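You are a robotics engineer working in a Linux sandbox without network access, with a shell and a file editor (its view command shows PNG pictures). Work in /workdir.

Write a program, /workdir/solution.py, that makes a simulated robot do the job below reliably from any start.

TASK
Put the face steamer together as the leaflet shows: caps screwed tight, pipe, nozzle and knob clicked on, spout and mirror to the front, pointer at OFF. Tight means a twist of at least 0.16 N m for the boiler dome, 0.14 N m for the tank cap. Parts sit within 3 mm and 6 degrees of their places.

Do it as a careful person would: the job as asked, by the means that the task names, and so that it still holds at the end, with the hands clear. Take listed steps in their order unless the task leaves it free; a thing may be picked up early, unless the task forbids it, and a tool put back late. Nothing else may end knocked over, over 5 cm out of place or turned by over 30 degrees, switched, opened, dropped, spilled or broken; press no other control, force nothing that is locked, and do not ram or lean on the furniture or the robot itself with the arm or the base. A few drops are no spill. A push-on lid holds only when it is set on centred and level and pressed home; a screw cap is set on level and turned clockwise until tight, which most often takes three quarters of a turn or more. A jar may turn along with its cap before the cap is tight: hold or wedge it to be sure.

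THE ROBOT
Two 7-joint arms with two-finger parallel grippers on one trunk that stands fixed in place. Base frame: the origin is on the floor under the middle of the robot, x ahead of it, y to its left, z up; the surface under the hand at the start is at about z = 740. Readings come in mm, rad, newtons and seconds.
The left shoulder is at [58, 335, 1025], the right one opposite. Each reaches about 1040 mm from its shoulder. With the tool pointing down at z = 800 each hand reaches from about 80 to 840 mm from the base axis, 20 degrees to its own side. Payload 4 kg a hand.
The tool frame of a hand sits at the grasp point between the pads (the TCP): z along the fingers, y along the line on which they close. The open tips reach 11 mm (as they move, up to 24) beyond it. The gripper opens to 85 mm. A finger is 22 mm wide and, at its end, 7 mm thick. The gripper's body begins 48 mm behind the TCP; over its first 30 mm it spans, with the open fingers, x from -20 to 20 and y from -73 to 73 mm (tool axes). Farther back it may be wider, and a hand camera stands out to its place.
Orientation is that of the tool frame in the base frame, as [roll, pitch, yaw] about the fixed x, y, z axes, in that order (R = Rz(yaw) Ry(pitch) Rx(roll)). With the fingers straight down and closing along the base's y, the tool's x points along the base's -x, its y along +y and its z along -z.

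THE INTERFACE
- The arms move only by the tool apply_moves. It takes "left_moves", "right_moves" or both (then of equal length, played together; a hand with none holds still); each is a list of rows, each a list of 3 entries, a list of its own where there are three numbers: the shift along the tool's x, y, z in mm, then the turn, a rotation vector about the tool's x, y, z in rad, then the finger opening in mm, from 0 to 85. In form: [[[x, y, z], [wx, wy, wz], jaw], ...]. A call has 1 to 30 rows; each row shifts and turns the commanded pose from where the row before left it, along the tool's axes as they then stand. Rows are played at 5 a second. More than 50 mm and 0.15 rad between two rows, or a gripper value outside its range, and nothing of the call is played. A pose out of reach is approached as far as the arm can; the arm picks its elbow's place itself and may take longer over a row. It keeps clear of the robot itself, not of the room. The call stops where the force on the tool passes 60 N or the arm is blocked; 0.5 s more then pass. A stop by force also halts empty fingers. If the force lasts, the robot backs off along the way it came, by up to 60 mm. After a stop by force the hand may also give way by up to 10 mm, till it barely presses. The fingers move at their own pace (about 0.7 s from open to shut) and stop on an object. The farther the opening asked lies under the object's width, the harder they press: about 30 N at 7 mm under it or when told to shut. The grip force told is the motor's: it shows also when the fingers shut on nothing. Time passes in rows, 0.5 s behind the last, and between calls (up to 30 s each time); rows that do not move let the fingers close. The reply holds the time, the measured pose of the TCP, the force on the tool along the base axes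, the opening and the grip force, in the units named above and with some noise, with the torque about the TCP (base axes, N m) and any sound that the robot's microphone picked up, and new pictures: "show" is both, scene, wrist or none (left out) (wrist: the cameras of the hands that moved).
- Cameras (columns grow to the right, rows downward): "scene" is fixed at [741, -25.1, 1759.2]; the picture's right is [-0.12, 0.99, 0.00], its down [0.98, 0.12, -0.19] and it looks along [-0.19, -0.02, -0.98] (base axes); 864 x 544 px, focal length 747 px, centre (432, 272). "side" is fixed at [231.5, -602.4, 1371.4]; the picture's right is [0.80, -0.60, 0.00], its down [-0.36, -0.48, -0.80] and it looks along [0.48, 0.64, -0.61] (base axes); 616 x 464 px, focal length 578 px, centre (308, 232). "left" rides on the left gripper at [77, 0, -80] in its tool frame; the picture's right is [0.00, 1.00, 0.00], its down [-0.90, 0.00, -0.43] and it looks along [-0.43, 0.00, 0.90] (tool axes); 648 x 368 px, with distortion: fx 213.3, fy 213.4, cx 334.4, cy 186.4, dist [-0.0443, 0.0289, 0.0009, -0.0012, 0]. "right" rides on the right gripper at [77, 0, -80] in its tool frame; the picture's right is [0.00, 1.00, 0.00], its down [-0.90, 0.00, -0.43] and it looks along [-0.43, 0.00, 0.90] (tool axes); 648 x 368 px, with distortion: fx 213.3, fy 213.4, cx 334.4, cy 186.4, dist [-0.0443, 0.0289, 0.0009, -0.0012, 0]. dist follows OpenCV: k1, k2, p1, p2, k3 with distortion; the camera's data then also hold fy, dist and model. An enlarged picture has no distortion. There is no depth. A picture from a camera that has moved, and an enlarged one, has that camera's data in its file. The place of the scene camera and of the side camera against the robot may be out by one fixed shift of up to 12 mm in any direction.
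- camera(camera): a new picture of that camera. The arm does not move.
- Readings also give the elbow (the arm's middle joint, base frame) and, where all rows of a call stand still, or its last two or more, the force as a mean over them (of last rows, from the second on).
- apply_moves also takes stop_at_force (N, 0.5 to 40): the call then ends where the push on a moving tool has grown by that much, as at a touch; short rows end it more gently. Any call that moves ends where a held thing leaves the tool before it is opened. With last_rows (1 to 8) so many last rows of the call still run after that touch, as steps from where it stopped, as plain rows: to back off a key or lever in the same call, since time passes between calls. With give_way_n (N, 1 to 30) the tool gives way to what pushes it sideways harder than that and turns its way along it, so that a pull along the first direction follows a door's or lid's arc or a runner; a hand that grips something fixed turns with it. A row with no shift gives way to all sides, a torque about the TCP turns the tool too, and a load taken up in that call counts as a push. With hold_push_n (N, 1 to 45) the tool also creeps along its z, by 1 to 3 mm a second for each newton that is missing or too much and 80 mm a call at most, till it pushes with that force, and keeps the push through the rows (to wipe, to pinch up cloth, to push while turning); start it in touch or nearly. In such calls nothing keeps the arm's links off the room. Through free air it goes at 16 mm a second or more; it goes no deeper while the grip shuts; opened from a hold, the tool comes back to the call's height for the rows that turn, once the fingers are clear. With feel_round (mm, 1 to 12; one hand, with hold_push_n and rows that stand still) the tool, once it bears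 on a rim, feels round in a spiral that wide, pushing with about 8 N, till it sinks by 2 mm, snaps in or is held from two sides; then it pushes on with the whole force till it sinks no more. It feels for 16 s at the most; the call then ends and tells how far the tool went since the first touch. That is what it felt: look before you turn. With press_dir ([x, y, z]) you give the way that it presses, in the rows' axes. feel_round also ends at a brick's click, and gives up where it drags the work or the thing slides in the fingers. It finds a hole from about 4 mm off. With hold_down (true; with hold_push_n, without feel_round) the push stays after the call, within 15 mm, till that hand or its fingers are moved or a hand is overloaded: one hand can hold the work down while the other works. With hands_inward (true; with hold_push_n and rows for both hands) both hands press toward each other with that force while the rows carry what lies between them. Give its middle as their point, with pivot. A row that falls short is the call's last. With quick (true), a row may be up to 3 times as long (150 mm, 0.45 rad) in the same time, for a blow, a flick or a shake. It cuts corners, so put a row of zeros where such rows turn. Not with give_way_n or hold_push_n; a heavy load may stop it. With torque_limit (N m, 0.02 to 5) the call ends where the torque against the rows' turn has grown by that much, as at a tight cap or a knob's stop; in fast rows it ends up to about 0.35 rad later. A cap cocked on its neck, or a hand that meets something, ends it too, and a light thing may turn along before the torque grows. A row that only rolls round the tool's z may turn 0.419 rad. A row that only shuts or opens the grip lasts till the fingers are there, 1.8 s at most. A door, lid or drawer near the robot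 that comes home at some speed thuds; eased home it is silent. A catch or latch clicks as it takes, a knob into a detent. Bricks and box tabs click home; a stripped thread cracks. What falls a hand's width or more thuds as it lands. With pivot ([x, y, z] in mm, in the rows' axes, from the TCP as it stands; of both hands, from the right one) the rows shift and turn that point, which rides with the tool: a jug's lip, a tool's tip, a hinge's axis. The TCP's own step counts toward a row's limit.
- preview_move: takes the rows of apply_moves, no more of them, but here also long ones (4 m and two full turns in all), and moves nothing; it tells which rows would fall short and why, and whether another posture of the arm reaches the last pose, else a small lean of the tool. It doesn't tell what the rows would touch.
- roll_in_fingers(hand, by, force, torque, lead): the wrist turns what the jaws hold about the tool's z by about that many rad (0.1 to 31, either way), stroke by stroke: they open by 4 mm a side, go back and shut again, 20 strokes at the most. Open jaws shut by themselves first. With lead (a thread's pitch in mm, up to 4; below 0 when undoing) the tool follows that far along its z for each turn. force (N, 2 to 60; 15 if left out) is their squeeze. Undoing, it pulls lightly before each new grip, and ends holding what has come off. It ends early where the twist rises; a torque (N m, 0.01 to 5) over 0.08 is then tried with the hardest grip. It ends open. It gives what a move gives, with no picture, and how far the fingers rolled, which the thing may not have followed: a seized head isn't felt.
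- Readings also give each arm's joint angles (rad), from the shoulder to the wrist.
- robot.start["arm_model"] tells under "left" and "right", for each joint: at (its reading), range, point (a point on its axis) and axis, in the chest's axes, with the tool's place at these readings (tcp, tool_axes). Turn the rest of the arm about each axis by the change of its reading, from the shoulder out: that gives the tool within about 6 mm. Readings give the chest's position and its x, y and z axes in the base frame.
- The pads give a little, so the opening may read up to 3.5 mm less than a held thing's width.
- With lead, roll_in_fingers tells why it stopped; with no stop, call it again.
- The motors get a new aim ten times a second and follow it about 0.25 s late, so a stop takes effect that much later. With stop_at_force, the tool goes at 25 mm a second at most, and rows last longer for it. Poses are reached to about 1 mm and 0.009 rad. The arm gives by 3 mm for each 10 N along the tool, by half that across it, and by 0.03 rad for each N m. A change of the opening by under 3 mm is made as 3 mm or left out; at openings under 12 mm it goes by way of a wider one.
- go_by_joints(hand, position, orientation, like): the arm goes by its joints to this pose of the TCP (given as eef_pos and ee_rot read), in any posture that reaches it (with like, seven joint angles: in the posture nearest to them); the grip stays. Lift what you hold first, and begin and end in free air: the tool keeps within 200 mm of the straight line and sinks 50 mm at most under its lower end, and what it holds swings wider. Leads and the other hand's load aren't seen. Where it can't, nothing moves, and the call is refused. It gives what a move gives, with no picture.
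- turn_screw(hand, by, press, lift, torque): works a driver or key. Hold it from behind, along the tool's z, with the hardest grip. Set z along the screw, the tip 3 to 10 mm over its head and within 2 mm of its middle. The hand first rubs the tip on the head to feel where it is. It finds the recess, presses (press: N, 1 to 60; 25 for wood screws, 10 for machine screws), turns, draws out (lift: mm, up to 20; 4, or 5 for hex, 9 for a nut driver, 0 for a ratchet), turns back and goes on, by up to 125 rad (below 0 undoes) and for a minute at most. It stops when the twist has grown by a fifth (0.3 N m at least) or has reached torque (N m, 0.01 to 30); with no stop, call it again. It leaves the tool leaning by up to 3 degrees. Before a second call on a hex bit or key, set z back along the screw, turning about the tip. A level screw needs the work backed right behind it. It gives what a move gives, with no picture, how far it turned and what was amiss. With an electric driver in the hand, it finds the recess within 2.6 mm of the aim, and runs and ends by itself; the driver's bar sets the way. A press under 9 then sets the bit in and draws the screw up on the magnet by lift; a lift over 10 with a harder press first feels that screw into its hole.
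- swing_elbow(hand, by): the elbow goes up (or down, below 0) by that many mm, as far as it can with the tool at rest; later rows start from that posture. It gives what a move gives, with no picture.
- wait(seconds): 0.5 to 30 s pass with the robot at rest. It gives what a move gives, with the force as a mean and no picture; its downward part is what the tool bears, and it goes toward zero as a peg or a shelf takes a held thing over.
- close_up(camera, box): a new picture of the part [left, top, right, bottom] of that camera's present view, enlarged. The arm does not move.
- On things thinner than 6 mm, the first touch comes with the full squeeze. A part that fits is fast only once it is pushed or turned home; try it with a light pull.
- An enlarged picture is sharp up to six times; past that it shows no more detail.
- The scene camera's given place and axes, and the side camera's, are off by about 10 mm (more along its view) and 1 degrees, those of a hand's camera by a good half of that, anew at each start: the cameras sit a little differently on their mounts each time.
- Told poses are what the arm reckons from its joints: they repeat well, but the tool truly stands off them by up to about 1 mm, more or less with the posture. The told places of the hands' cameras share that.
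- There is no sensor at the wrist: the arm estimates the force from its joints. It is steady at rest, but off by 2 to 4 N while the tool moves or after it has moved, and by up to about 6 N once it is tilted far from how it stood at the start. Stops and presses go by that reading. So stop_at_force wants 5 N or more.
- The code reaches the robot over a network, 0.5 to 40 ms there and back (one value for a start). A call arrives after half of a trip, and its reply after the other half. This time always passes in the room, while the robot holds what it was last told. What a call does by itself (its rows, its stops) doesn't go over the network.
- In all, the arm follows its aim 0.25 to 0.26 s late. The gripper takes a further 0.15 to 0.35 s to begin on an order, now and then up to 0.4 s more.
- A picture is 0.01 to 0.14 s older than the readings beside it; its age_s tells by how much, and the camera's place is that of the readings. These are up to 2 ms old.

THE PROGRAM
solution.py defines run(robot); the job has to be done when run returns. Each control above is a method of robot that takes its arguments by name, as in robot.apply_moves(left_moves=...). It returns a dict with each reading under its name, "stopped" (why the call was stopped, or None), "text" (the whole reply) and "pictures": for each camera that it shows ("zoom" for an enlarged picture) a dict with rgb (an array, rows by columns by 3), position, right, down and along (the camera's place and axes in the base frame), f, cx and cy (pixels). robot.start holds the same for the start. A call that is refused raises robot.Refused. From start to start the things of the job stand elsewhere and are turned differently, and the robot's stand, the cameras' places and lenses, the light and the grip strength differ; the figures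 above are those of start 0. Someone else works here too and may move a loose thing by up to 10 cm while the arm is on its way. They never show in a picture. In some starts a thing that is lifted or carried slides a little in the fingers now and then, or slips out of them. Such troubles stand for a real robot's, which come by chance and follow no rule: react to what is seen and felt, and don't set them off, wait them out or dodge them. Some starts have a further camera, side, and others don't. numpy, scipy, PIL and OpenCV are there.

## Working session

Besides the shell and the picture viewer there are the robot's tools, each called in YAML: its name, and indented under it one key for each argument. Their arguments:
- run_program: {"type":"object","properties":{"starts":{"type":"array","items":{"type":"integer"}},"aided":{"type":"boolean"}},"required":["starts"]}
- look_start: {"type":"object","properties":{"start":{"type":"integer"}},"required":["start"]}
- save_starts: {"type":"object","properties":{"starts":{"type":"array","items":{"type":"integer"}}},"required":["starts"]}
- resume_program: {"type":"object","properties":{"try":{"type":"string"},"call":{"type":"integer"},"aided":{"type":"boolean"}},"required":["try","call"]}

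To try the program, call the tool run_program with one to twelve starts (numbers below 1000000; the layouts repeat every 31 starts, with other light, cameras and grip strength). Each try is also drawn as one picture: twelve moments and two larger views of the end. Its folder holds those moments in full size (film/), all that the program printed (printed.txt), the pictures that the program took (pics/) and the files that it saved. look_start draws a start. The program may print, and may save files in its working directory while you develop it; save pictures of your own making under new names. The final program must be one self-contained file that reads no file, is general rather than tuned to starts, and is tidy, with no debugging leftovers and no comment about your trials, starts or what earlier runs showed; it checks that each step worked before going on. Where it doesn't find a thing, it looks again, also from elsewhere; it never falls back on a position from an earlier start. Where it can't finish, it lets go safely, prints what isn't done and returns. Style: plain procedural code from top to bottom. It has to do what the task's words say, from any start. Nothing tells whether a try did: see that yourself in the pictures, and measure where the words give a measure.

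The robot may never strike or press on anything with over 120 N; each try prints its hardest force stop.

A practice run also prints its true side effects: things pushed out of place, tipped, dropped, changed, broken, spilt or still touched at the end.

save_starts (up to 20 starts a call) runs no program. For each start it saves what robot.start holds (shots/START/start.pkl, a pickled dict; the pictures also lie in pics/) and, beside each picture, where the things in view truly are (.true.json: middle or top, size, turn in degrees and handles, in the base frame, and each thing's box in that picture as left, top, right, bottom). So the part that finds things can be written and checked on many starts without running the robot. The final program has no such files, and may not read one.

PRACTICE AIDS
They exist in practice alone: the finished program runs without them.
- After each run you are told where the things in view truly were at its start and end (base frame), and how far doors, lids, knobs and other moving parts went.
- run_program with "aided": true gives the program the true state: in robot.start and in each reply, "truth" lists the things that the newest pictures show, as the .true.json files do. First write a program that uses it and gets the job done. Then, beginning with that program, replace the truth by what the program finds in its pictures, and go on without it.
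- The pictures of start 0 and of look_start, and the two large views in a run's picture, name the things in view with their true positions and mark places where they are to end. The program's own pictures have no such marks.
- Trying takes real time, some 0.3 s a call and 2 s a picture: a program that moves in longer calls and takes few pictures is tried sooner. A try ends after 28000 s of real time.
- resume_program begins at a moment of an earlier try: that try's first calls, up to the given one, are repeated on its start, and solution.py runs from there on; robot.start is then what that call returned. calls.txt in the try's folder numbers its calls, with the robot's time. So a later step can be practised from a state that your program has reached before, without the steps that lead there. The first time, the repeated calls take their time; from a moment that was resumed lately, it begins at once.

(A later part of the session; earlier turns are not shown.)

```bash
cd /workdir && ls && wc -l src/* && cat src/g_job.py
```

```text
dev
pics
runs
shots
solution.py
src
src_v1
src_v2
src_v3
src_v4
start0
   74 src/a_head.py
   96 src/b_shapes.py
   99 src/c_kit.py
  204 src/d_vision.py
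  250 src/e_arms.py
  417 src/f_looking.py
  545 src/g_job.py
   67 src/z_debug.py
 1752 total


# --------------------------------------------------------------------------------- planning

def height_of(name, pose):
    """The z of the part's highest point."""
    return place(pose, SHAPES[name]['points'])[:, 2].max()


def top_grips(arm, name):
    """The grips from above with which a part is seated.

    A grip's frame lies between the pads, in the part's frame, with y along the line of closing;
    its grasp is the tool's pose there. The part looks the same to it after each of the turns.
    """
    part, grips = PARTS[name], []
    for spin, slant, lean in product(part.spins, part.slants, part.leans):
        frame = shift(z=np.mean(part.zone)) @ turn('y', slant) @ turn('z', spin) @ shift(y=arm.side * part.offset)
        beyond = (np.ptp(part.zone) / 2 - 8 * abs(np.sin(np.radians(lean)))) / np.cos(np.radians(lean))
        grasp = frame @ turn('y', -lean) @ DOWN @ shift(z=beyond - tip_reach(part.width))
        grips.append((frame, grasp, lean, (abs(lean) + abs(slant)) / 10))
    frames, grasps, leans, costs = map(np.array, zip(*grips))
    return [Record(arm=arm, width=part.width, frames=frames, grasps=grasps, leans=leans, costs=costs, seats=True,
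                   turns=turns(range(0, 360, part.symmetry or 10)))]


def side_grips(arm, name):
    """Further grips for a part that has fallen: across it or from end to end, at any lean."""
    part, points, length = PARTS[name], SHAPES[name]['points'], length_of(SHAPES[name])
    spins, kinds = turns([0] if part.round else range(0, part.symmetry, 90)), []
    if part.offset:
        # A soft ring is taken by a stretch of its wall.
        points = points[arm.side * points[:, 1] > part.offset - 3]
    clasps = [(shift(z=length / 2) @ turn('x', side), 2) for side in (90, -90)]
    clasps += [(shift(z=0.45 * length) @ spin, 1) for spin in spins]
    clasps += [(shift(z=np.mean(part.zone)) @ turn('y', slant) @ spin, 0) for spin in spins for slant in part.slants]
    for frame, cost in clasps:
        _, across, along = place(inverse(frame), points).T
        across = across if cost == 2 else across[abs(along) < 5]
        width, frame = np.ptp(across), frame @ shift(y=across.min() + np.ptp(across) / 2)
        leans, asides, beyonds = np.array([*product(range(-175, 180, 10), (0, -7, 7), (12, 6, 2))]).T
        steps = np.c_[asides, 0 * asides, beyonds - tip_reach(np.clip(width, 0, 85)), np.zeros((len(leans), 3))]
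        grasps = frame @ nudge(np.outer(-leans, np.eye(6)[4])) @ DOWN @ nudge(steps)
        x, y, z = np.moveaxis(place(inverse(grasps), points[::3]), -1, 0)
        in_the_way = ((abs(x) < 12) & (abs(y) > width / 2 + 2) & (z < tip_reach(np.clip(width, 0, 85)))) | (z < -42)
        free = ~(in_the_way & (abs(x) < 60)).any(axis=1)
        if 5 < width < 73 and free.any():
            kinds.append(Record(arm=arm, width=width, frames=np.array([frame] * free.sum()), grasps=grasps[free],
                                leans=leans[free], costs=(2 + cost + abs(asides) / 7 + 4 / beyonds)[free], seats=False,
                                turns=turns(range(0, 360, 10 if part.round else part.symmetry))))
    return kinds


def tool_costs(arm, tools, rise, opening, maps):
    """How awkward tool poses are that are come down to from rise above; inf if impossible."""
    costs = np.full(tools.shape[:-2], np.inf)
    able = (tools[..., 2, 2] < -0.38) & (abs(tools[..., 2, 1]) < 0.6)
    tools, raised = tools[able], (tools + np.multiply.outer(rise, shift(z=1) - np.eye(4)))[able]
    spare, wound = np.minimum(spare_reach(arm, tools), spare_reach(arm, raised)), winding(arm, tools)
    bends, wrists = (wrist_bend(arm, tools), wrist_bend(arm, raised)), to_wrist(arm, tools)
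    cost = (np.interp(spare, [5, 20, 50], [5, 1, 0], left=np.inf)
            + np.interp(wound, [-5, 15, 40, 70, 145, 245], [6, 0.5, 0, 0.2, 2, 5], left=np.inf, right=np.inf)
            + np.interp(np.minimum(*bends), [15, 35], [5, 0], left=np.inf)
            + np.interp(np.maximum(*bends), [95, 112], [0, 5], right=np.inf)
            + np.interp(norm(wrists, axis=-1), [300, 380], [5, 0], left=np.inf)
            + np.interp(wrists[:, 0], [130, 220], [5, 0], left=np.inf)
            + np.interp(tools[:, 2, 2], [-0.8, -0.38], [0, 2]) + 4 * tools[:, 2, 1] ** 2)
    for failed in arm.failed:
        cost += 5 * np.exp(-(((tools - failed) * [2.7, 2.7, 2.7, 0.02]) ** 2).sum(axis=(-1, -2)))
    hand = hand_points(opening)
    points = place(tools[cost < np.inf], hand)
    unseen = ((points[..., 0] > job.far_edge + 10) & (points[..., 2] < TABLE + 170)).any(axis=-1)
    near = [(dips(heights, points) + margin * (hand[:, 2] < -40)).max(axis=-1) > 0 for margin, heights in maps.items()]
    cost[cost < np.inf] += np.where(unseen | near[0], np.inf, 6 * near[1] + 1.5 * near[2])
    costs[able] = cost
    return costs


def stage_poses(name):
    """Poses on the free table in front of the housing in which the part can be taken anew."""
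    spots = [job.housing @ shift(x, -220) for x in (0, -90, 90)]
    spot = max(spots, key=lambda s: min([130] + [gap(s, p) for other, p in job.loose.items() if other != name]))
    tilts = (0, 90) if name in ('nozzle', 'mirror') else (0, 90, 180)
    return [shift(*spot[:2, 3], TABLE) @ rest for rest in attitudes(name, tilts, 12)]


def cheapest_plan(name, kinds, stages, maps):
    """The first move on the easiest way from where the part is, by any of the stages, to its seat."""
    part, source, seat = PARTS[name], job.loose[name], job.housing @ PARTS[name].seat
    poses = np.array([source, shift(z=part.rests) @ seat] + stages)
    rises, tables = np.maximum(TABLE + 85 - poses[:, 2, 3], 40), []
    rises[1] = part.entry + 25 - part.rests
    for kind in kinds:
        tools = poses[:, None, None] @ kind.turns[:, None] @ kind.grasps
        table = tool_costs(kind.arm, tools, rises[:, None, None], kind.width + 8, maps) + kind.costs / 2
        if part.finish == 'screw':
            table[1] += sum(np.isinf(np.roll(table[1], k, axis=0)) / abs(k) for k in range(-6, 7) if k)
        if not kind.seats:
            table[1] = np.inf
        tables.append(table)
    costs, remaining = np.hstack([table.min(axis=1) for table in tables]), np.full(len(poses), np.inf)
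    remaining[1] = 0
    for _ in range(5):
        onward = (costs + remaining[:, None]).min(axis=0)
        remaining[2:] = (costs[2:] + onward + 6).min(axis=1)
    number = (costs[0] + onward).argmin()
    cost, goal = costs[0, number] + onward[number], (costs[:, number] + remaining).argmin()
    for kind, table in zip(kinds, tables):
        if number < len(kind.grasps):
            break
        number -= len(kind.grasps)
    before, after = kind.turns[table[[0, goal], :, number].argmin(axis=1)]
    turned = after @ inverse(before)
    return Record(cost=cost, name=name, part=part, arm=kind.arm, width=kind.width, lean=kind.leans[number],
                  frame=before @ kind.frames[number], grasp=before @ kind.grasps[number], source=source,
                  turned=turned, stage=poses[goal] @ turned if goal > 1 else None)


def make_plan(name):
    """How to bring a part to its seat: directly, or by way of the table for a better grip."""
    job.far_edge = max(place(pose, shape['points'])[:, 0].max() for shape, pose in things())
    kinds, maps = [kind for arm in job.arms for kind in top_grips(arm, name)], height_maps(name, (2, 5, 10))
    plan = cheapest_plan(name, kinds, [], maps)
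    if plan.cost > 12:
        kinds += [kind for arm in job.arms for kind in side_grips(arm, name)]
        plan = cheapest_plan(name, kinds, stage_poses(name), maps)
    if plan.cost == np.inf:
        # In a tight corner the fingers may brush what stands next to the part.
        maps = {margin: np.maximum(heights - 6, TABLE) for margin, heights in height_maps(name, (0, 2, 5)).items()}
        plan = cheapest_plan(name, kinds, stage_poses(name), maps)
    debug_plan(plan)  #D
    if plan.cost == np.inf:
        raise Unfinished(f'no hand can bring the {name} to its place')
    return plan


def way_out(tool):
    """The direction nearest to straight up in which the open fingers slide off what is between them."""
    return unit([0, 0, 1] - tool[2, 1] * tool[:3, 1])


def hover(plan, pose, clearance):
    """The tool's pose on its way to the part at pose, that far over the part's top."""
    tool = pose @ plan.grasp
    return over(tool, plan.arm.opening, height_of(plan.name, pose) + clearance, way_out(tool))


def seat_of(plan, height=0.0):
    return shift(z=height) @ job.housing @ plan.part.seat @ plan.turned


def height_over_seat(plan, pose):
    return pose[2, 3] - seat_of(plan)[2, 3]


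# ------------------------------------------------------------------------- taking and giving

def holding(arm):
    resisted = job.readings[arm.name + '_grip_force'] > 1.5 or grip_width(arm) > arm.opening + 0.9
    return resisted and max(arm.width - 7, 0.5 * arm.width) < grip_width(arm) < arm.width + 3


def held_pose(arm):
    return tool_pose(arm) @ inverse(arm.grasp)


def bring_to(arm, pose, **options):
    """Move straight until the held part has that pose. Tells if the move was stopped."""
    return move(arm, pose @ arm.grasp, **options)


def let_go(plan, pose):
    """Open the fingers a little and draw them up off the part, which rests at pose."""
    arm = plan.arm
    set_opening(arm, max(plan.width + 9, 16, arm.opening))
    arm.held = None
    move(arm, over(tool_pose(arm), arm.opening, height_of(plan.name, pose) + 14, way_out(tool_pose(arm))))


def grip(plan, pose):
    """Come down on the part from just above it and close the fingers. Tells if they hold it."""
    arm, tool = plan.arm, pose @ plan.grasp
    roomy = tool_costs(arm, tool[None], 0, plan.width + 12, height_maps(plan.name, (3, 4, 5)))[0] < np.inf
    arm.opening = plan.width + (12 if roomy else 8)
    move(arm, hover(plan, pose, 6), still=3)
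    if move(arm, tool, pitch=5, stop_at_force=9):
        if norm((tool_pose(arm) - tool)[:3, 3]) > 3:
            return False
        move(arm, shift(z=1.5) @ tool_pose(arm))
    set_opening(arm, plan.width - plan.part.squeeze)
    found = inverse(pose) @ tool_pose(arm)
    arm.held, arm.width, arm.grasp = plan.name, plan.width, found @ shift(y=found[:3, 1] @ (plan.grasp - found)[:3, 3])
    debug('  grip', grip_width(arm), job.readings[arm.name + '_grip_force'], step_of(inverse(tool) @ tool_pose(arm)))  #D
    return holding(arm)


def take(name):
    """Look, plan and pick the part up. Returns the plan, or None if the part is not in the hand."""
    find_parts(name)
    plan, pose = make_plan(name), job.loose[name]
    arm = plan.arm
    tallest = max(height_of(other, at) for other, at in job.loose.items() if other in (name, 'tank', 'dome', 'filter'))
    arm.opening = 85
    high = over(pose @ plan.grasp, 85, max(tallest + 15, height_of(name, pose) + 45))
    high = shift(*-25 * unit(np.r_[high[:2, 3] - arm.shoulder[:2], 0])) @ high
    travel(arm, shift(z=lift_needed(arm, high)) @ high)
    check_parts(arm, look(arm, np.vstack([around(pose, 95, 50), *round_part(name, pose, 10)])), pose[:2, 3], 140)
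    if job.missing or norm(step_of(inverse(pose) @ job.loose[name])) > 10:
        return None

    pose, arm.opening = job.loose[name], max(plan.width + 12, 40)
    if travel(arm, hover(plan, pose, 14)):
        pose, score = refit(look(arm, round_part(name, pose, 12)), name, pose)
        debug('  hover %.2f' % score, step_of(inverse(job.loose[name]) @ pose), truth_error(name, pose))  #D
        del job.loose[name]
        if score > 0.8 * plan.part.likeness:
            plan.source, gripped = pose, grip(plan, pose)
            if gripped:
                move(arm, shift(*28 * way_out(tool_pose(arm))) @ tool_pose(arm), pitch=9, still=0)
                if holding(arm):
                    return plan
            let_go(plan, pose)
            if gripped:
                return None
    arm.failed.append(pose @ plan.grasp)


def measure_grip(plan, target, others=()):
    """See how the part sits in the fingers, where it may have slid.

    Returns the view, which also shows the target, or None if the part cannot be made out.
    """
    arm, play, shape = plan.arm, plan.part.play, SHAPES[plan.name]
    pose = held_pose(arm)
    frame = pose @ plan.frame
    view = look(arm, np.vstack([place(pose, shape['points']), around(target, 45)]))

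    def merit(entry):
        step = step_of(inverse(frame) @ entry[0] @ inverse(pose) @ frame)
        debug('  held %.2f' % entry[1], step)  #D
        return entry[1] - min(0.035 * norm(step[:3]) + 0.01 * norm(step[3:]), 0.12)

    fits = [fit([view], shape, pose, np.minimum(play, [0.3, 0.3, 0.15, 1, 1, 1]), frame, others, tries=0),
            fit([view], shape, pose, play, frame, others, tries=6)]
    if max(quality for _, quality in fits) < 0.45:
        fits += [fit([view], shape, shift(*-sunk * way_out(tool_pose(arm))) @ pose,
                     np.multiply(play, [2, 1, 1, 1, 1.5, 1]), frame, others, tries=8) for sunk in (9, 20)]
    pose, quality = max(fits, key=merit)
    debug_fit(view, plan.name, shape, pose, others, quality)  #D
    debug('       chose %.2f' % quality, 'w', grip_width(arm), truth_error(plan.name, pose))  #D
    if quality > 0.28:
        arm.grasp = inverse(pose) @ tool_pose(arm)
        return view


def set_down(plan, target):
    """Put the held part down at target, on the table or where it came from, and see how it has come to rest."""
    arm, name = plan.arm, plan.name
    if holding(arm):
        travel(arm, shift(z=40) @ target @ arm.grasp)
    for height in (25, 12):
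        if holding(arm):
            measure_grip(plan, target)
            bring_to(arm, shift(z=height) @ target)
    if holding(arm):
        bring_to(arm, shift(z=-2) @ target, pitch=3, stop_at_force=6)
        debug('  set down', step_of(inverse(target) @ held_pose(arm)))  #D
        note(name, target)
        let_go(plan, target)
        hunt(name, first=job.traces[name][:1])
    else:
        trace(name, held_pose(arm))
        arm.held = None


def line_up(plan):
    """Hold the part just over its seat, by sight. Tells if it got there."""
    arm, entry = plan.arm, plan.part.entry
    for _ in range(6):
        if not holding(arm):
            return False
        view = measure_grip(plan, seat_of(plan, entry))
        if view is None:
            move(arm, shift(z=8) @ tool_pose(arm))
        elif refit_housing(view, [(SHAPES[plan.name], held_pose(arm))]):
            off = step_of(inverse(seat_of(plan, entry + 9)) @ held_pose(arm))
            bring_to(arm, seat_of(plan, entry + 9), pitch=8)
            if norm(off[:2]) < 2 and norm(off[3:]) < 2 and abs(off[2]) < 5:
                return True
        elif not find_housing(arm) or not travel(arm, seat_of(plan, entry + 25) @ arm.grasp):
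            return False
    return False


def insert(plan):
    """Lower the held part into its seat, feeling round for it if it catches more than once.

    Tells if it went in as far as it goes by itself.
    """
    arm, part = plan.arm, plan.part
    depth = {'drop': part.rests, 'screw': part.rests - 2}.get(part.finish, -1.5)

    def short():
        return height_over_seat(plan, held_pose(arm)) - part.rests

    if not travel(arm, seat_of(plan, part.entry + 25) @ arm.grasp):
        return False
    for attempt, force in enumerate((8, 8, 13, 8, 13, 8)):
        if not line_up(plan):
            return False
        debug('  aim', step_of(inverse(seat_of(plan)) @ held_pose(arm)))  #D
        # Two short steps down take up the play in the joints before the part touches.
        for above in (6, 3):
            bring_to(arm, seat_of(plan, part.entry + above), still=0)
        stopped = bring_to(arm, seat_of(plan, depth), pitch=4, stop_at_force=force)
        debug('  down', step_of(inverse(seat_of(plan)) @ held_pose(arm)), job.readings[arm.name + '_wrist_force'])  #D
        felt = attempt > 0 and holding(arm) and short() > 2.2
        if felt:
            move(arm, tool_pose(arm), hold_push_n=force, feel_round=2.5, press_dir=(-tool_pose(arm)[2, :3]).tolist())
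            debug('  felt', step_of(inverse(seat_of(plan)) @ held_pose(arm)), job.readings[arm.name + '_wrist_force'])  #D
        if stopped and holding(arm) and short() < 10:
            view = measure_grip(plan, seat_of(plan, part.entry), things())
            if view and felt:
                refit_housing(view, [(SHAPES[plan.name], held_pose(arm))])
        if not holding(arm):
            return False
        if short() < 2.2:
            return True
        move(arm, shift(z=max(part.entry + 9 - part.rests - short(), 3)) @ tool_pose(arm), pitch=6, still=0)
    return False


# -------------------------------------------------------------------------------- fastening

TIGHT, TWIST_NOISE, THREAD_PITCH = 0.16, 0.06, 3


def twist_on(arm):
    return job.readings[arm.name + '_wrist_torque'][2]


def screw_on(plan, height):
    """Turn the held cap clockwise from that height over its place, stroke by stroke. Tells if it has become tight.

    The twist that it withstands is what the wrist is relieved of when the fingers open. As that
    reading is rough, it counts only once the thread is used up, and it has to exceed the twist
    asked for by a wide margin, or several times over.
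    """
    arm, part, seat = plan.arm, plan.part, seat_of(plan)
    seat[:3, 3] = held_pose(arm)[:3, 3]
    thread, wide = 360 * max(height, 0) / THREAD_PITCH, part.width + 18

    def tool_at(angle, turned):
        return shift(z=-THREAD_PITCH * min(turned, thread) / 360 - 1.2) @ seat @ turn('z', angle) @ arm.grasp

    def room(direction):
        tools = np.array([tool_at(direction * angle, thread) for angle in range(7, 176, 7)])
        free = tool_costs(arm, tools, 0, wide, height_maps(plan.name, (2, 4, 6))) < np.inf
        free &= (winding(arm, tools) > 5) & (spare_reach(arm, tools) > min(18, 0.6 * spare_reach(arm, tool_pose(arm))))
        return direction * 7 * int(np.r_[free, False].argmin())

    low, high = room(-1), room(1)
    angle, turned, excess, stopped = 0, 0, 0, False
    for _ in range(50):
        end = max(low, angle - 10) if stopped else low
        stroke = [tool_at(a, turned + angle - a) for a in [*range(angle - 7, end, -7), end, end, end]]
        stopped = play(arm, stroke, in_touch=True, torque_limit=1.0 if stopped else 0.3)
        reached = wrap(yaw_of(inverse(seat) @ held_pose(arm))) if stopped else end
        turned, angle, twist = turned + angle - reached, round(reached), twist_on(arm)
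        debug('  stroke', (low, high), 'turned %.0f' % turned, 'off', step_of(inverse(tool_at(angle, turned)) @ tool_pose(arm))[:3], job.readings[arm.name + '_wrist_torque'], job.readings[arm.name + '_wrist_force'], grip_width(arm))  #D
        if not holding(arm):
            break
        set_opening(arm, wide)
        debug('     twist %.2f' % (twist - twist_on(arm)), job.readings[arm.name + '_wrist_torque'], job.readings[arm.name + '_wrist_force'], debug_screw(plan))  #D
        if not stopped and turned > thread - 27:
            excess = max(0, excess + twist - twist_on(arm) - TIGHT - TWIST_NOISE)
        if excess > 0.2 or turned > thread + 500:
            break
        back = min(high, max(low + 10, angle) if stopped else low + 175)
        play(arm, [tool_at(a, turned) for a in [*range(angle, back, 7), back, back]], in_touch=True)
        debug('     back', step_of(inverse(tool_at(back, turned)) @ tool_pose(arm))[:3])  #D
        set_opening(arm, part.width - part.squeeze)
        angle = back
    return excess > 0.2


def press_home(plan, force):
    """Press down on a part that lies on its seat, with the tips of the fingers."""
    arm, (opening, height), seat = plan.arm, plan.part.press, seat_of(plan)
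    edge = shift(-10 * np.sign(plan.lean), 0, -tip_reach(opening))
    tool = seat @ turn('z', yaw_of(plan.frame)) @ shift(z=height) @ turn('y', -plan.lean) @ DOWN @ edge
    above = over(tool, opening, height_of(plan.name, seat) + plan.part.rests + 4)
    if gap(tool_pose(arm), above) > 30:
        travel(arm, shift(z=20) @ above)
    arm.opening = opening
    move(arm, above, still=4)
    move(arm, shift(z=-0.65 * force) @ tool, pitch=2.5, stop_at_force=force)
    debug('  press', step_of(inverse(tool) @ tool_pose(arm)), job.readings[arm.name + '_wrist_force'])  #D
    # Fingers that straddle a neck may have pinched it, so they ease off and open before they rise.
    move(arm, shift(z=0.5) @ tool_pose(arm), still=0, in_touch=True)
    set_opening(arm, 1.5 * opening)
    move(arm, shift(z=6) @ above, still=0, in_touch=True)
    set_opening(arm, 70)


def back_against_socket(plan):
    """Set the mirror's stem against the back wall of its socket, so that it leans as little as it can."""
    back = shift(*1.2 * job.housing[:3, 1])
    for goal in (seat_of(plan, 5), back @ seat_of(plan, 5), back @ seat_of(plan, 2), back @ seat_of(plan, -0.7)):
        bring_to(plan.arm, goal, pitch=3, still=0)


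def work_in_place(plan, pose):
    """Do what is left to do for a part that is held on its seat at pose, and let go of it."""
    arm = plan.arm
    if holding(arm):
        if plan.part.finish == 'screw':
            plan.tight = screw_on(plan, height_over_seat(plan, pose))
        elif plan.name == 'mirror':
            back_against_socket(plan)
        elif plan.part.finish == 'snap' and job.snapped:
            bring_to(arm, seat_of(plan), torque_limit=0.3)
        elif plan.part.finish == 'snap':
            bring_to(arm, seat_of(plan, -2), pitch=3)
            debug('  pushed', step_of(inverse(seat_of(plan)) @ held_pose(arm)), job.readings[arm.name + '_wrist_force'])  #D
    let_go(plan, pose)


def rework(plan, pose):
    """Take hold again of a part that is on its seat but loose, turned or leaning."""
    plan.arm.opening = plan.width + 12
    if travel(plan.arm, hover(plan, pose, 14)):
        grip(plan, pose)
        work_in_place(plan, pose)


def sits_right(plan, pose):
    seat, shape, slack = seat_of(plan), SHAPES[plan.name], 1.3 if plan.name == 'cucumber' else 1
    off = step_of(inverse(seat) @ pose)
    sideways = max(norm(off[:2]), norm((middle_of(shape, pose) - middle_of(shape, seat))[:2]))
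    return sideways < 2.5 * slack and abs(off[2]) < 2.8 * slack and norm(off[3:5]) < 4.5 * slack and abs(off[5]) < 3.5


def check_seat(plan):
    """Look at the part on its seat, if need be from other sides too.

    Returns its pose, or None if it is not there, and whether it sits right.
    """
    arm, name, shape = plan.arm, plan.name, SHAPES[plan.name]
    seen, needed = None, 0.7 * plan.part.likeness
    for swing in (None, 20, 100, 60):
        if swing:
            job.loose[name] = seat_of(plan, 10)
            aim_camera(arm, seat_of(plan, plan.part.entry), 230, swing)
            del job.loose[name]
        view = look(arm, np.vstack([place(seat_of(plan), shape['points']), around(seat_of(plan, plan.part.entry), 50)]))
        if not refit_housing(view, [(shape, seat_of(plan))]) and swing == 20 and find_housing(arm):
            continue
        seat = seat_of(plan)
        home, home_score = refit(view, name, seat, [0.5, 0.5, 0.7, 1, 1, 3])
        raised, score = refit(view, name, shift(z=7) @ seat, [1.5, 1.5, 4, 4, 4, 4])
        debug('  check %.2f/%.2f' % (home_score, score), step_of(inverse(seat) @ home), step_of(inverse(seat) @ raised), truth_error(name, seat))  #D
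        pose, score = (raised, score) if score > 1.15 * home_score else (home, home_score)
        if score > needed:
            seen, needed = pose, max(needed, 0.85 * score)
            if sits_right(plan, pose):
                return pose, True
    return seen, False


def finish(plan):
    """Fasten the inserted part, let go of it and see that it sits right. Tells if it can be left so."""
    name, part, plan.tight = plan.name, plan.part, False
    work_in_place(plan, seat_of(plan, part.rests))
    trace(name, seat_of(plan))
    for force in (25, 32, 40, 40):
        if part.finish == 'drop' or (part.finish == 'snap' and not job.snapped):
            press_home(plan, 8 if part.finish == 'drop' else force)
        pose, right = check_seat(plan)
        fast = plan.tight or (part.finish == 'snap' and job.snapped)
        threaded = part.finish == 'screw' and pose is not None and height_over_seat(plan, pose) < part.rests - 1.2
        done = right and (fast or part.finish in ('set', 'drop'))
        if done or pose is None or plan.tight or not (part.press or threaded or name == 'mirror'):
            break
        if fast or threaded or name == 'mirror':
            rework(plan, pose)
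    if done or fast or threaded:
        job.fitted[name] = part.seat @ plan.turned
        print(f'The {name} is', 'in place.' if done else 'on, but may not sit right or tight.')
    elif pose is not None:
        note(name, pose)
    return name in job.fitted


def assemble(name):
    """Fit one part, taking it anew as often as it is lost or found out of place."""
    job.alarms = []
    for arm in job.arms:
        arm.failed = []
    for _ in range(20):
        plan = take(name)
        if plan is None:
            continue
        arm, job.snapped = plan.arm, False
        if plan.stage is not None:
            set_down(plan, plan.stage)
        elif insert(plan) or (not holding(arm) and gap(held_pose(arm), seat_of(plan)) < 10):
            if finish(plan):
                return
        else:
            if holding(arm):
                arm.failed.append(seat_of(plan) @ plan.grasp)
            set_down(plan, plan.source)
    raise Unfinished(f'the {name} could not be fitted')


def prepare():
    """Find the housing, the trays and the parts, and calibrate the hands' cameras."""
    if debug_resume(): return  #D
    for arm in job.arms:
        unwind(arm)
    seen_from_above = find_housing_and_trays()
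    for arm in job.arms:
        calibrate(arm)
        survey(np.argmin([gap(tray, shift(*arm.shoulder)) for tray in job.trays]))
    job.scene.pose = job.housing @ inverse(seen_from_above) @ job.scene.pose
    paint_out_parts()
    find_parts('mirror')


def run(robot):
    vars(job).update(robot=robot, readings=dict(robot.start), housing=None, trays=[], loose={}, fitted={},
                     traces={}, missing=[], alarms=[], snapped=False)
    job.arms = [make_arm('left', 1), make_arm('right', -1)]
    try:
        prepare()
        for name in PARTS:
            if name in job.fitted: continue  #D
            debug_state(name)  #D
            assemble(name)
    except Unfinished as reason:
        print(f'Stopped: {reason}. Not fitted:', ', '.join(name for name in PARTS if name not in job.fitted))
    for arm in job.arms:
        park(arm)
    debug_end()  #D
```

```bash
cd /workdir && cat src/a_head.py src/b_shapes.py src/c_kit.py
```

```text
"""Assemble the face steamer in the order of its leaflet.

Lengths are in mm and angles in degrees. Poses are 4 x 4 matrices; a part's frame stands in
the middle of its foot with z up. Things are located by fitting the edges of their shapes
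to camera pictures.
"""
from itertools import product
from types import SimpleNamespace as Record

import cv2
import numpy as np
from scipy.optimize import least_squares
from scipy.spatial.transform import Rotation

inverse = np.linalg.inv
norm = np.linalg.norm


# ------------------------------------------------------------------------------------ poses

def shift(x=0.0, y=0.0, z=0.0):
    pose = np.eye(4)
    pose[:3, 3] = x, y, z
    return pose


def turn(axis, angle):
    pose = np.eye(4)
    pose[:3, :3] = Rotation.from_euler(axis, angle, degrees=True).as_matrix()
    return pose


def turns(angles):
    return np.array([turn('z', angle) for angle in angles])


def nudge(step):
    """The pose(s) for step(s) made of a shift and a rotation vector."""
    step = np.asarray(step, float)
    pose = np.zeros(step.shape[:-1] + (4, 4))
    pose[..., :3, :3] = Rotation.from_rotvec(np.radians(step[..., 3:])).as_matrix()
    pose[..., :3, 3] = step[..., :3]
    pose[..., 3, 3] = 1
    return pose


def step_of(pose):
    return np.r_[pose[:3, 3], np.degrees(Rotation.from_matrix(pose[:3, :3]).as_rotvec())]


def place(pose, points):
    return points @ np.swapaxes(pose[..., :3, :3], -1, -2) + pose[..., None, :3, 3]


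def unit(vectors):
    return vectors / np.maximum(norm(vectors, axis=-1, keepdims=True), 1e-9)


def wrap(angle):
    return (angle + 180) % 360 - 180


def yaw_of(pose):
    return np.degrees(np.arctan2(pose[1, 0], pose[0, 0]))


def tilt_of(pose):
    return np.degrees(np.arccos(np.clip(pose[2, 2], -1, 1)))


def gap(a, b):
    """The horizontal distance between two poses."""
    return norm(a[:2, 3] - b[:2, 3])


# ----------------------------------------------------------------------------------- shapes

# Log red / green, log blue / green and log brightness against the picture, then their spreads.
COLOURS = dict(
    teal=(-1.25, -0.05, 0, 0.3, 0.18, 3), orange=(1.12, -0.85, -0.8, 0.33, 0.42, 3),
    yellow=(0.32, -1.9, 0, 0.25, 0.6, 3), white=(0, 0, 0.7, 0.17, 0.15, 1),
    pale=(-0.04, -0.4, 0.9, 0.2, 0.25, 0.9), black=(-0.08, 0.15, -1.55, 0.25, 0.2, 0.95),
    brown=(0.78, -0.24, -1.55, 0.37, 0.3, 0.9), green=(-0.65, -0.72, -1.85, 0.37, 0.48, 1.1),
    copper=(0.48, -0.26, -0.5, 0.5, 0.33, 1.6), steel=(-0.03, 0.08, 0, 0.25, 0.2, 3),
    glass=(-0.65, 0.47, -0.1, 0.2, 0.16, 0.8), blue=(-0.48, 0.4, -0.5, 0.22, 0.2, 2),
    shiny=(0, 0, 0, 0.8, 0.9, 3), lettering=(0, 0, 1.1, 0.25, 0.2, 0.65))


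def solid(colour, profile, core=(0, 0), sides=48, pose=np.eye(4), spacing=2.0):
    """Sweep a profile of (radius, height) points round a rectangular core.

    The result holds the faces, coloured spots on them, and samples of every edge with the
    normals on its two sides.
    """
    angle = (np.arange(sides) + 0.5) * 2 * np.pi / sides
    around = np.c_[np.cos(angle), np.sin(angle)] / np.cos(np.pi / sides)
    rings = np.array([np.c_[(around * r + np.sign(around) * core) * (r > 0), np.full(sides, z)]
                      for r, z in profile])
    rings = place(pose, rings)
    after = np.roll(rings, -1, axis=1)
    faces = np.stack([rings[:-1], after[:-1], after[1:], rings[1:]], axis=2)
    normals = unit(np.cross(faces[:, :, 2] - faces[:, :, 0], faces[:, :, 3] - faces[:, :, 1]))
    padded = np.concatenate([0 * normals[:1], normals, 0 * normals[:1]])
    start, end, one, other = (np.concatenate(pair).reshape(-1, 3) for pair in (
        (rings, rings[:-1]), (after, rings[1:]),
        (padded[:-1], normals), (padded[1:], np.roll(normals, 1, axis=1))))
    length = norm(end - start, axis=1)
    count = np.ceil(length / spacing - 0.05).astype(int)
    edge = np.repeat(np.arange(len(count)), count)
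    along = np.concatenate([(np.arange(n) + 0.5) / n for n in count if n])
    area = norm(np.cross(faces[:, :, 2] - faces[:, :, 0], faces[:, :, 3] - faces[:, :, 1]), axis=2)
    faces, normals, random = faces.reshape(-1, 4, 3), normals.reshape(-1, 3), np.random.default_rng(0)
    face = random.choice(area.size, int(area.sum() / 6 / spacing ** 2) + 1, p=area.ravel() / area.sum())
    return dict(faces=faces, normals=normals,
                spots=np.einsum('ij,ijk->ik', random.dirichlet(np.ones(4) / 2, len(face)), faces[face]),
                spot_normals=normals[face], spot_colours=np.full(len(face), colour),
                points=start[edge] + along[:, None] * (end - start)[edge],
                tangents=unit(end - start)[edge], one=one[edge], other=other[edge],
                lengths=(length / np.maximum(count, 1))[edge])


def block(colour, size, pose=np.eye(4), spacing=2.0):
    x, y, z = size
    return solid(colour, [(0, 0), (0.5, 0), (0.5, z), (0, z)], (x / 2 - 0.5, y / 2 - 0.5), 4, pose, spacing)


def patch(colour, size, pose):
    """A flat rectangle, or a disc if one length is given."""
    if len(size) == 1:
        return solid(colour, [(size[0] / 2, 0), (0, 0)], pose=pose)
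    return solid(colour, [(0.5, 0), (0, 0)], (size[0] / 2 - 0.5, size[1] / 2 - 0.5), 4, pose)


def joined(*solids):
    return {key: np.concatenate([s[key] for s in solids]) for key in solids[0]}


def edgeless(shape):
    """The shape as a mere area of colour."""
    return {**shape, **{key: shape[key][:0] for key in ('points', 'tangents', 'one', 'other', 'lengths')}}


def moved(shape, pose):
    places = {key: place(pose, shape[key]) for key in ('faces', 'spots', 'points')}
    directions = {key: shape[key] @ pose[:3, :3].T for key in ('normals', 'spot_normals', 'tangents', 'one', 'other')}
    return {**shape, **places, **directions}


def length_of(shape):
    return shape['points'][:, 2].max()


def middle_of(shape, pose=np.eye(4)):
    """The point halfway up the thing's axis."""
    return pose[:3, 3] + pose[:3, 2] * length_of(shape) / 2


def hidden(points, eye, shape):
    """Which points the shape hides from the eye; all are given in the shape's frame."""
    corners = shape['faces'] - eye
    facing = np.einsum('ij,ij->i', shape['normals'], corners[:, 0])
    front = facing < 0
    corners, rays = corners[front], points - eye
    sides = np.cross(corners, np.roll(corners, -1, axis=1))
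    inside = np.ones((len(points), len(corners)), bool)
    for k in range(4):
        inside &= rays @ sides[:, k].T <= 1e-6
    hit = facing[front] / np.minimum(rays @ shape['normals'][front].T, -1e-9)
    return (inside & (hit < 1 - 0.8 / norm(rays, axis=1)[:, None])).any(axis=1)


# ---------------------------------------------------------------------------------- the kit

def rounded(r, z, dr, dz):
    """Profile points of a quarter ellipse from (r, z) to (r - dr, z + dz)."""
    return [(r - dr + dr * np.cos(a), z + dz * np.sin(a)) for a in np.linspace(0, np.pi / 2, 6)]


TABLE, TRAY_FLOOR, DECK = 740, 4, 52
TANK_AT, BOILER_AT, KNOB_AT = shift(55, 22), shift(-52, 15), shift(-58, -50)
VIAL_AT, BATTERY_AT, MIRROR_AT = shift(0, -46), shift(60, -46), shift(2, 60)
SPOUT = shift(z=24.8) @ turn('x', 72)
DISC = shift(z=125) @ turn('x', 90)

TRAY = solid('blue', [(14, 0), (14, 12), (10, 12), (10, TRAY_FLOOR), (0, TRAY_FLOOR)], (106, 131), 16, spacing=6)
HOUSING = joined(
    solid('white', [(22.4, 0)] + rounded(22.4, DECK - 4, 4, 4) + [(0, DECK)], (82.6, 52.6), 32, spacing=4),
    solid('copper', [(25.4, DECK), (25.4, 63.5), (21.6, 63.5), (21.6, 26)], pose=BOILER_AT),
    solid('steel', [(4, DECK), (4, 61), (3, 62), (0, 62)], sides=16, pose=KNOB_AT),
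    *[patch('black', size, at @ shift(z=DECK)) for size, at in (
        ((52.8, 52.8), TANK_AT), ((46.8, 18.8), BATTERY_AT), ((10.6, 6.6), MIRROR_AT), ((20.4,), VIAL_AT))])
SHAPES = dict(
    tank=joined(solid('glass', [(0, 0), (2.7, 0), (5.3, 2.6), (5.3, 80), (0, 80)], (20.3, 20.3), 16),
                solid('glass', [(16.8, 80), (16.8, 92), (12.6, 92), (12.6, 80)])),
    cup=solid('steel', [(0, 0), (18.8, 0), (20.85, 2), (20.85, 55.9), (17.95, 55.3), (17.95, 4)]),
    filter=joined(solid('white', [(0, 0), (9, 0), (11, 2), (11, 61)]),
                  solid('yellow', [(0, 61), (15.4, 61), (15.4, 71), (0, 71)])),
    ring=solid('orange', [(22.1, 0), (25.5, 0), (25.5, 8.1), (22.2, 8.1), (21.6, 7.5), (21.6, 0.5), (22.1, 0)]),
    basket=solid('teal', [(0, 0), (15.7, 0), (17.2, 1.5), (17.2, 20.5), (21, 20.5), (21, 30.9), (15.6, 30.9),
                          (14.1, 29.5), (14.1, 4)]),
    cucumber=joined(solid('green', [(10, 0), (11.4, 0.3), (11.9, 1.3), (11.9, 38.7), (11.4, 39.7), (10, 40)]),
                    patch('pale', [20], shift(z=40)), patch('pale', [20], turn('x', 180))),
    cap=solid('teal', [(0, 24), (17.6, 24), (17.6, 0), (22.2, 0), (22.2, 26.5), (20.7, 28), (0, 28)]),
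    dome=joined(solid('white', [(26.4, 50), (26.4, 0), (30, 0), (30, 56), (27, 62.8), (15.4, 62.8), (15.4, 77.5), (13.9, 79),
                                (10.85, 79), (10.85, 59)]), solid('copper', [(30.2, 3.4), (30.2, 10.9)])),
    knob=joined(solid('teal', [(4.4, 10), (4.4, 0.5), (14, 0.5), (14, 15.6), (12.5, 17.1), (0, 17.1)]),
                patch('white', (12.5, 2.9), shift(6.1, 0, 17.85))),
    vial=joined(solid('brown', [(0, 0), (8.7, 0), (9.7, 1), (9.7, 33.8), (7.4, 35.4)]),
                solid('black', [(7.4, 35.4), (7.4, 47), (6.4, 48), (0, 48)])),
    battery=joined(solid('black', [(0, 0), (0.1, 0), (1.5, 1.5), (1.5, 54.8), (0.3, 56), (0, 56)], (21.2, 7.35), 16),
                   *[edgeless(patch('lettering', (30, 9), side @ shift(0, -8.9, 44.5) @ turn('x', 90)))
                     for side in turns((0, 180))]),
    pipe=solid('copper', [(16, 30), (16, 0), (19.8, 0), (19.8, 39.9), (12.9, 39.9), (12.9, 52.5), (11.4, 54), (8.85, 54),
                          (8.85, 20)]),
    nozzle=joined(solid('white', [(13.5, 15), (13.5, 0), (21, 0)] + rounded(21, 33.8, 13.2, 9.3) + [(0, 43.1)]),
                  solid('teal', [(10.9, 12), (13.9, 37.9), (12.9, 38.9), (10.5, 38.9)], pose=SPOUT),
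                  patch('black', [21], SPOUT @ shift(z=38.9))),
    mirror=joined(block('shiny', (9.5, 5.6, 97)), patch('shiny', [51.8], DISC @ shift(z=4.4)),
                  solid('teal', [(0, -5), (28, -5), (29, -4), (29, 3.3), (28, 4.3), (25.9, 4.3)], pose=DISC)))


def kit_part(seat, entry, width, zone, symmetry=0, spins=(0,), **special):
    """What the robot needs to know about a part besides its shape.

    seat      its place on the housing
    entry     how far above that place it can first touch its seat
    width     its width between the pads, and zone the heights at which they may touch it
    symmetry  the turn after which it is the same again (0: round)
    spins     the turns of the tool against the part at which it can be gripped, but for that symmetry
    round     whether its outline is round, and reversible whether it may go in upside down
    leans     the angles from the vertical at which the tool can take it
    slants    the angles from the horizontal at which the fingers can close on it
    offset    how far from its axis it is gripped
    squeeze   how far under its width the jaws are told to close
    play      how far it may slide and turn in the fingers
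    stands    its height over the tray
    likeness  the least score of a true sighting
    finish    whether it is only set in, dropped on, screwed or snapped
    rests     how far above its place it may come to rest before that
    press     the opening of the fingers that press it home, and the height at which they touch it
    """
    usual = dict(leans=(0, 8, 15, 22, 30, -12, -22), slants=(0,), offset=0, squeeze=8,
                 play=(2, 0.3, 3.5, 0.4, 4, 0.5), stands=0, likeness=0.2, finish='set', rests=0, press=None,
                 round=symmetry == 0, reversible=False)
    return Record(seat=seat, entry=entry, width=width, zone=zone, symmetry=symmetry, spins=spins, **{**usual, **special})


# In the order of the leaflet. The housing's front is its -y side, and OFF lies along its x.
PARTS = dict(
    cup=kit_part(BOILER_AT @ shift(z=26), 37.5, 41.8, (40, 56), likeness=0.24),
    tank=kit_part(TANK_AT @ shift(z=32), 20, 51.6, (52, 80), 90, likeness=0.15),
    filter=kit_part(TANK_AT @ shift(z=63.5), 60.5, 31, (61.7, 71)),
    ring=kit_part(BOILER_AT @ shift(z=64), 18, 6.4, (2.8, 8), leans=(0,), offset=23, squeeze=6.4,
                  play=(1.5, 1, 1.5, 5, 5, 0.5), stands=7.5, finish='drop', rests=15.7, press=(45, 8.1), reversible=True),
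    basket=kit_part(BOILER_AT @ shift(z=61.7), 20.5, 42, (21.3, 31), likeness=0.25),
    cucumber=kit_part(BOILER_AT @ shift(z=66), 27, 24, (28.5, 38.5), squeeze=2, likeness=0.17, reversible=True),
    dome=kit_part(BOILER_AT @ shift(z=52.7), 53.5, 60, (32, 56), finish='screw', rests=4.5),
    cap=kit_part(TANK_AT @ shift(z=112), 23, 44.6, (6, 26), likeness=0.25, finish='screw', rests=4.5),
    knob=kit_part(KNOB_AT @ shift(z=52.2), 10, 28, (3.5, 16), 360, range(0, 360, 10), round=True,
                  play=(2, 0.3, 3, 0.4, 4, 4), likeness=0.16, finish='snap', rests=3, press=(0, 17.8)),
    vial=kit_part(VIAL_AT @ shift(z=32), 20, 19.6, (22, 34), likeness=0.15),
    battery=kit_part(BATTERY_AT @ shift(z=26), 26, 45.6, (32, 55), 180, (90,)),
    pipe=kit_part(BOILER_AT @ shift(z=115.8), 16, 39.8, (14, 40), likeness=0.17, finish='snap', rests=6,
                  press=(29, 39.9)),
    nozzle=kit_part(BOILER_AT @ shift(z=155.8), 14, 42, (10, 34), 360,
                    [side + aside for side in (90, 270) for aside in range(-24, 25, 8)],
                    play=(2, 0.3, 3, 0.4, 4, 4), finish='snap', rests=6, press=(0, 43.1)),
    mirror=kit_part(MIRROR_AT @ shift(z=32), 20, 58, (113, 137), 360, (90, 270), play=(2, 0.3, 3, 1.5, 3, 1.5),
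                    leans=(0, 8, 15, -8, -15, -22), slants=(0, 10, 18, 25, 32, -10, -20, -32), likeness=0.17))
```

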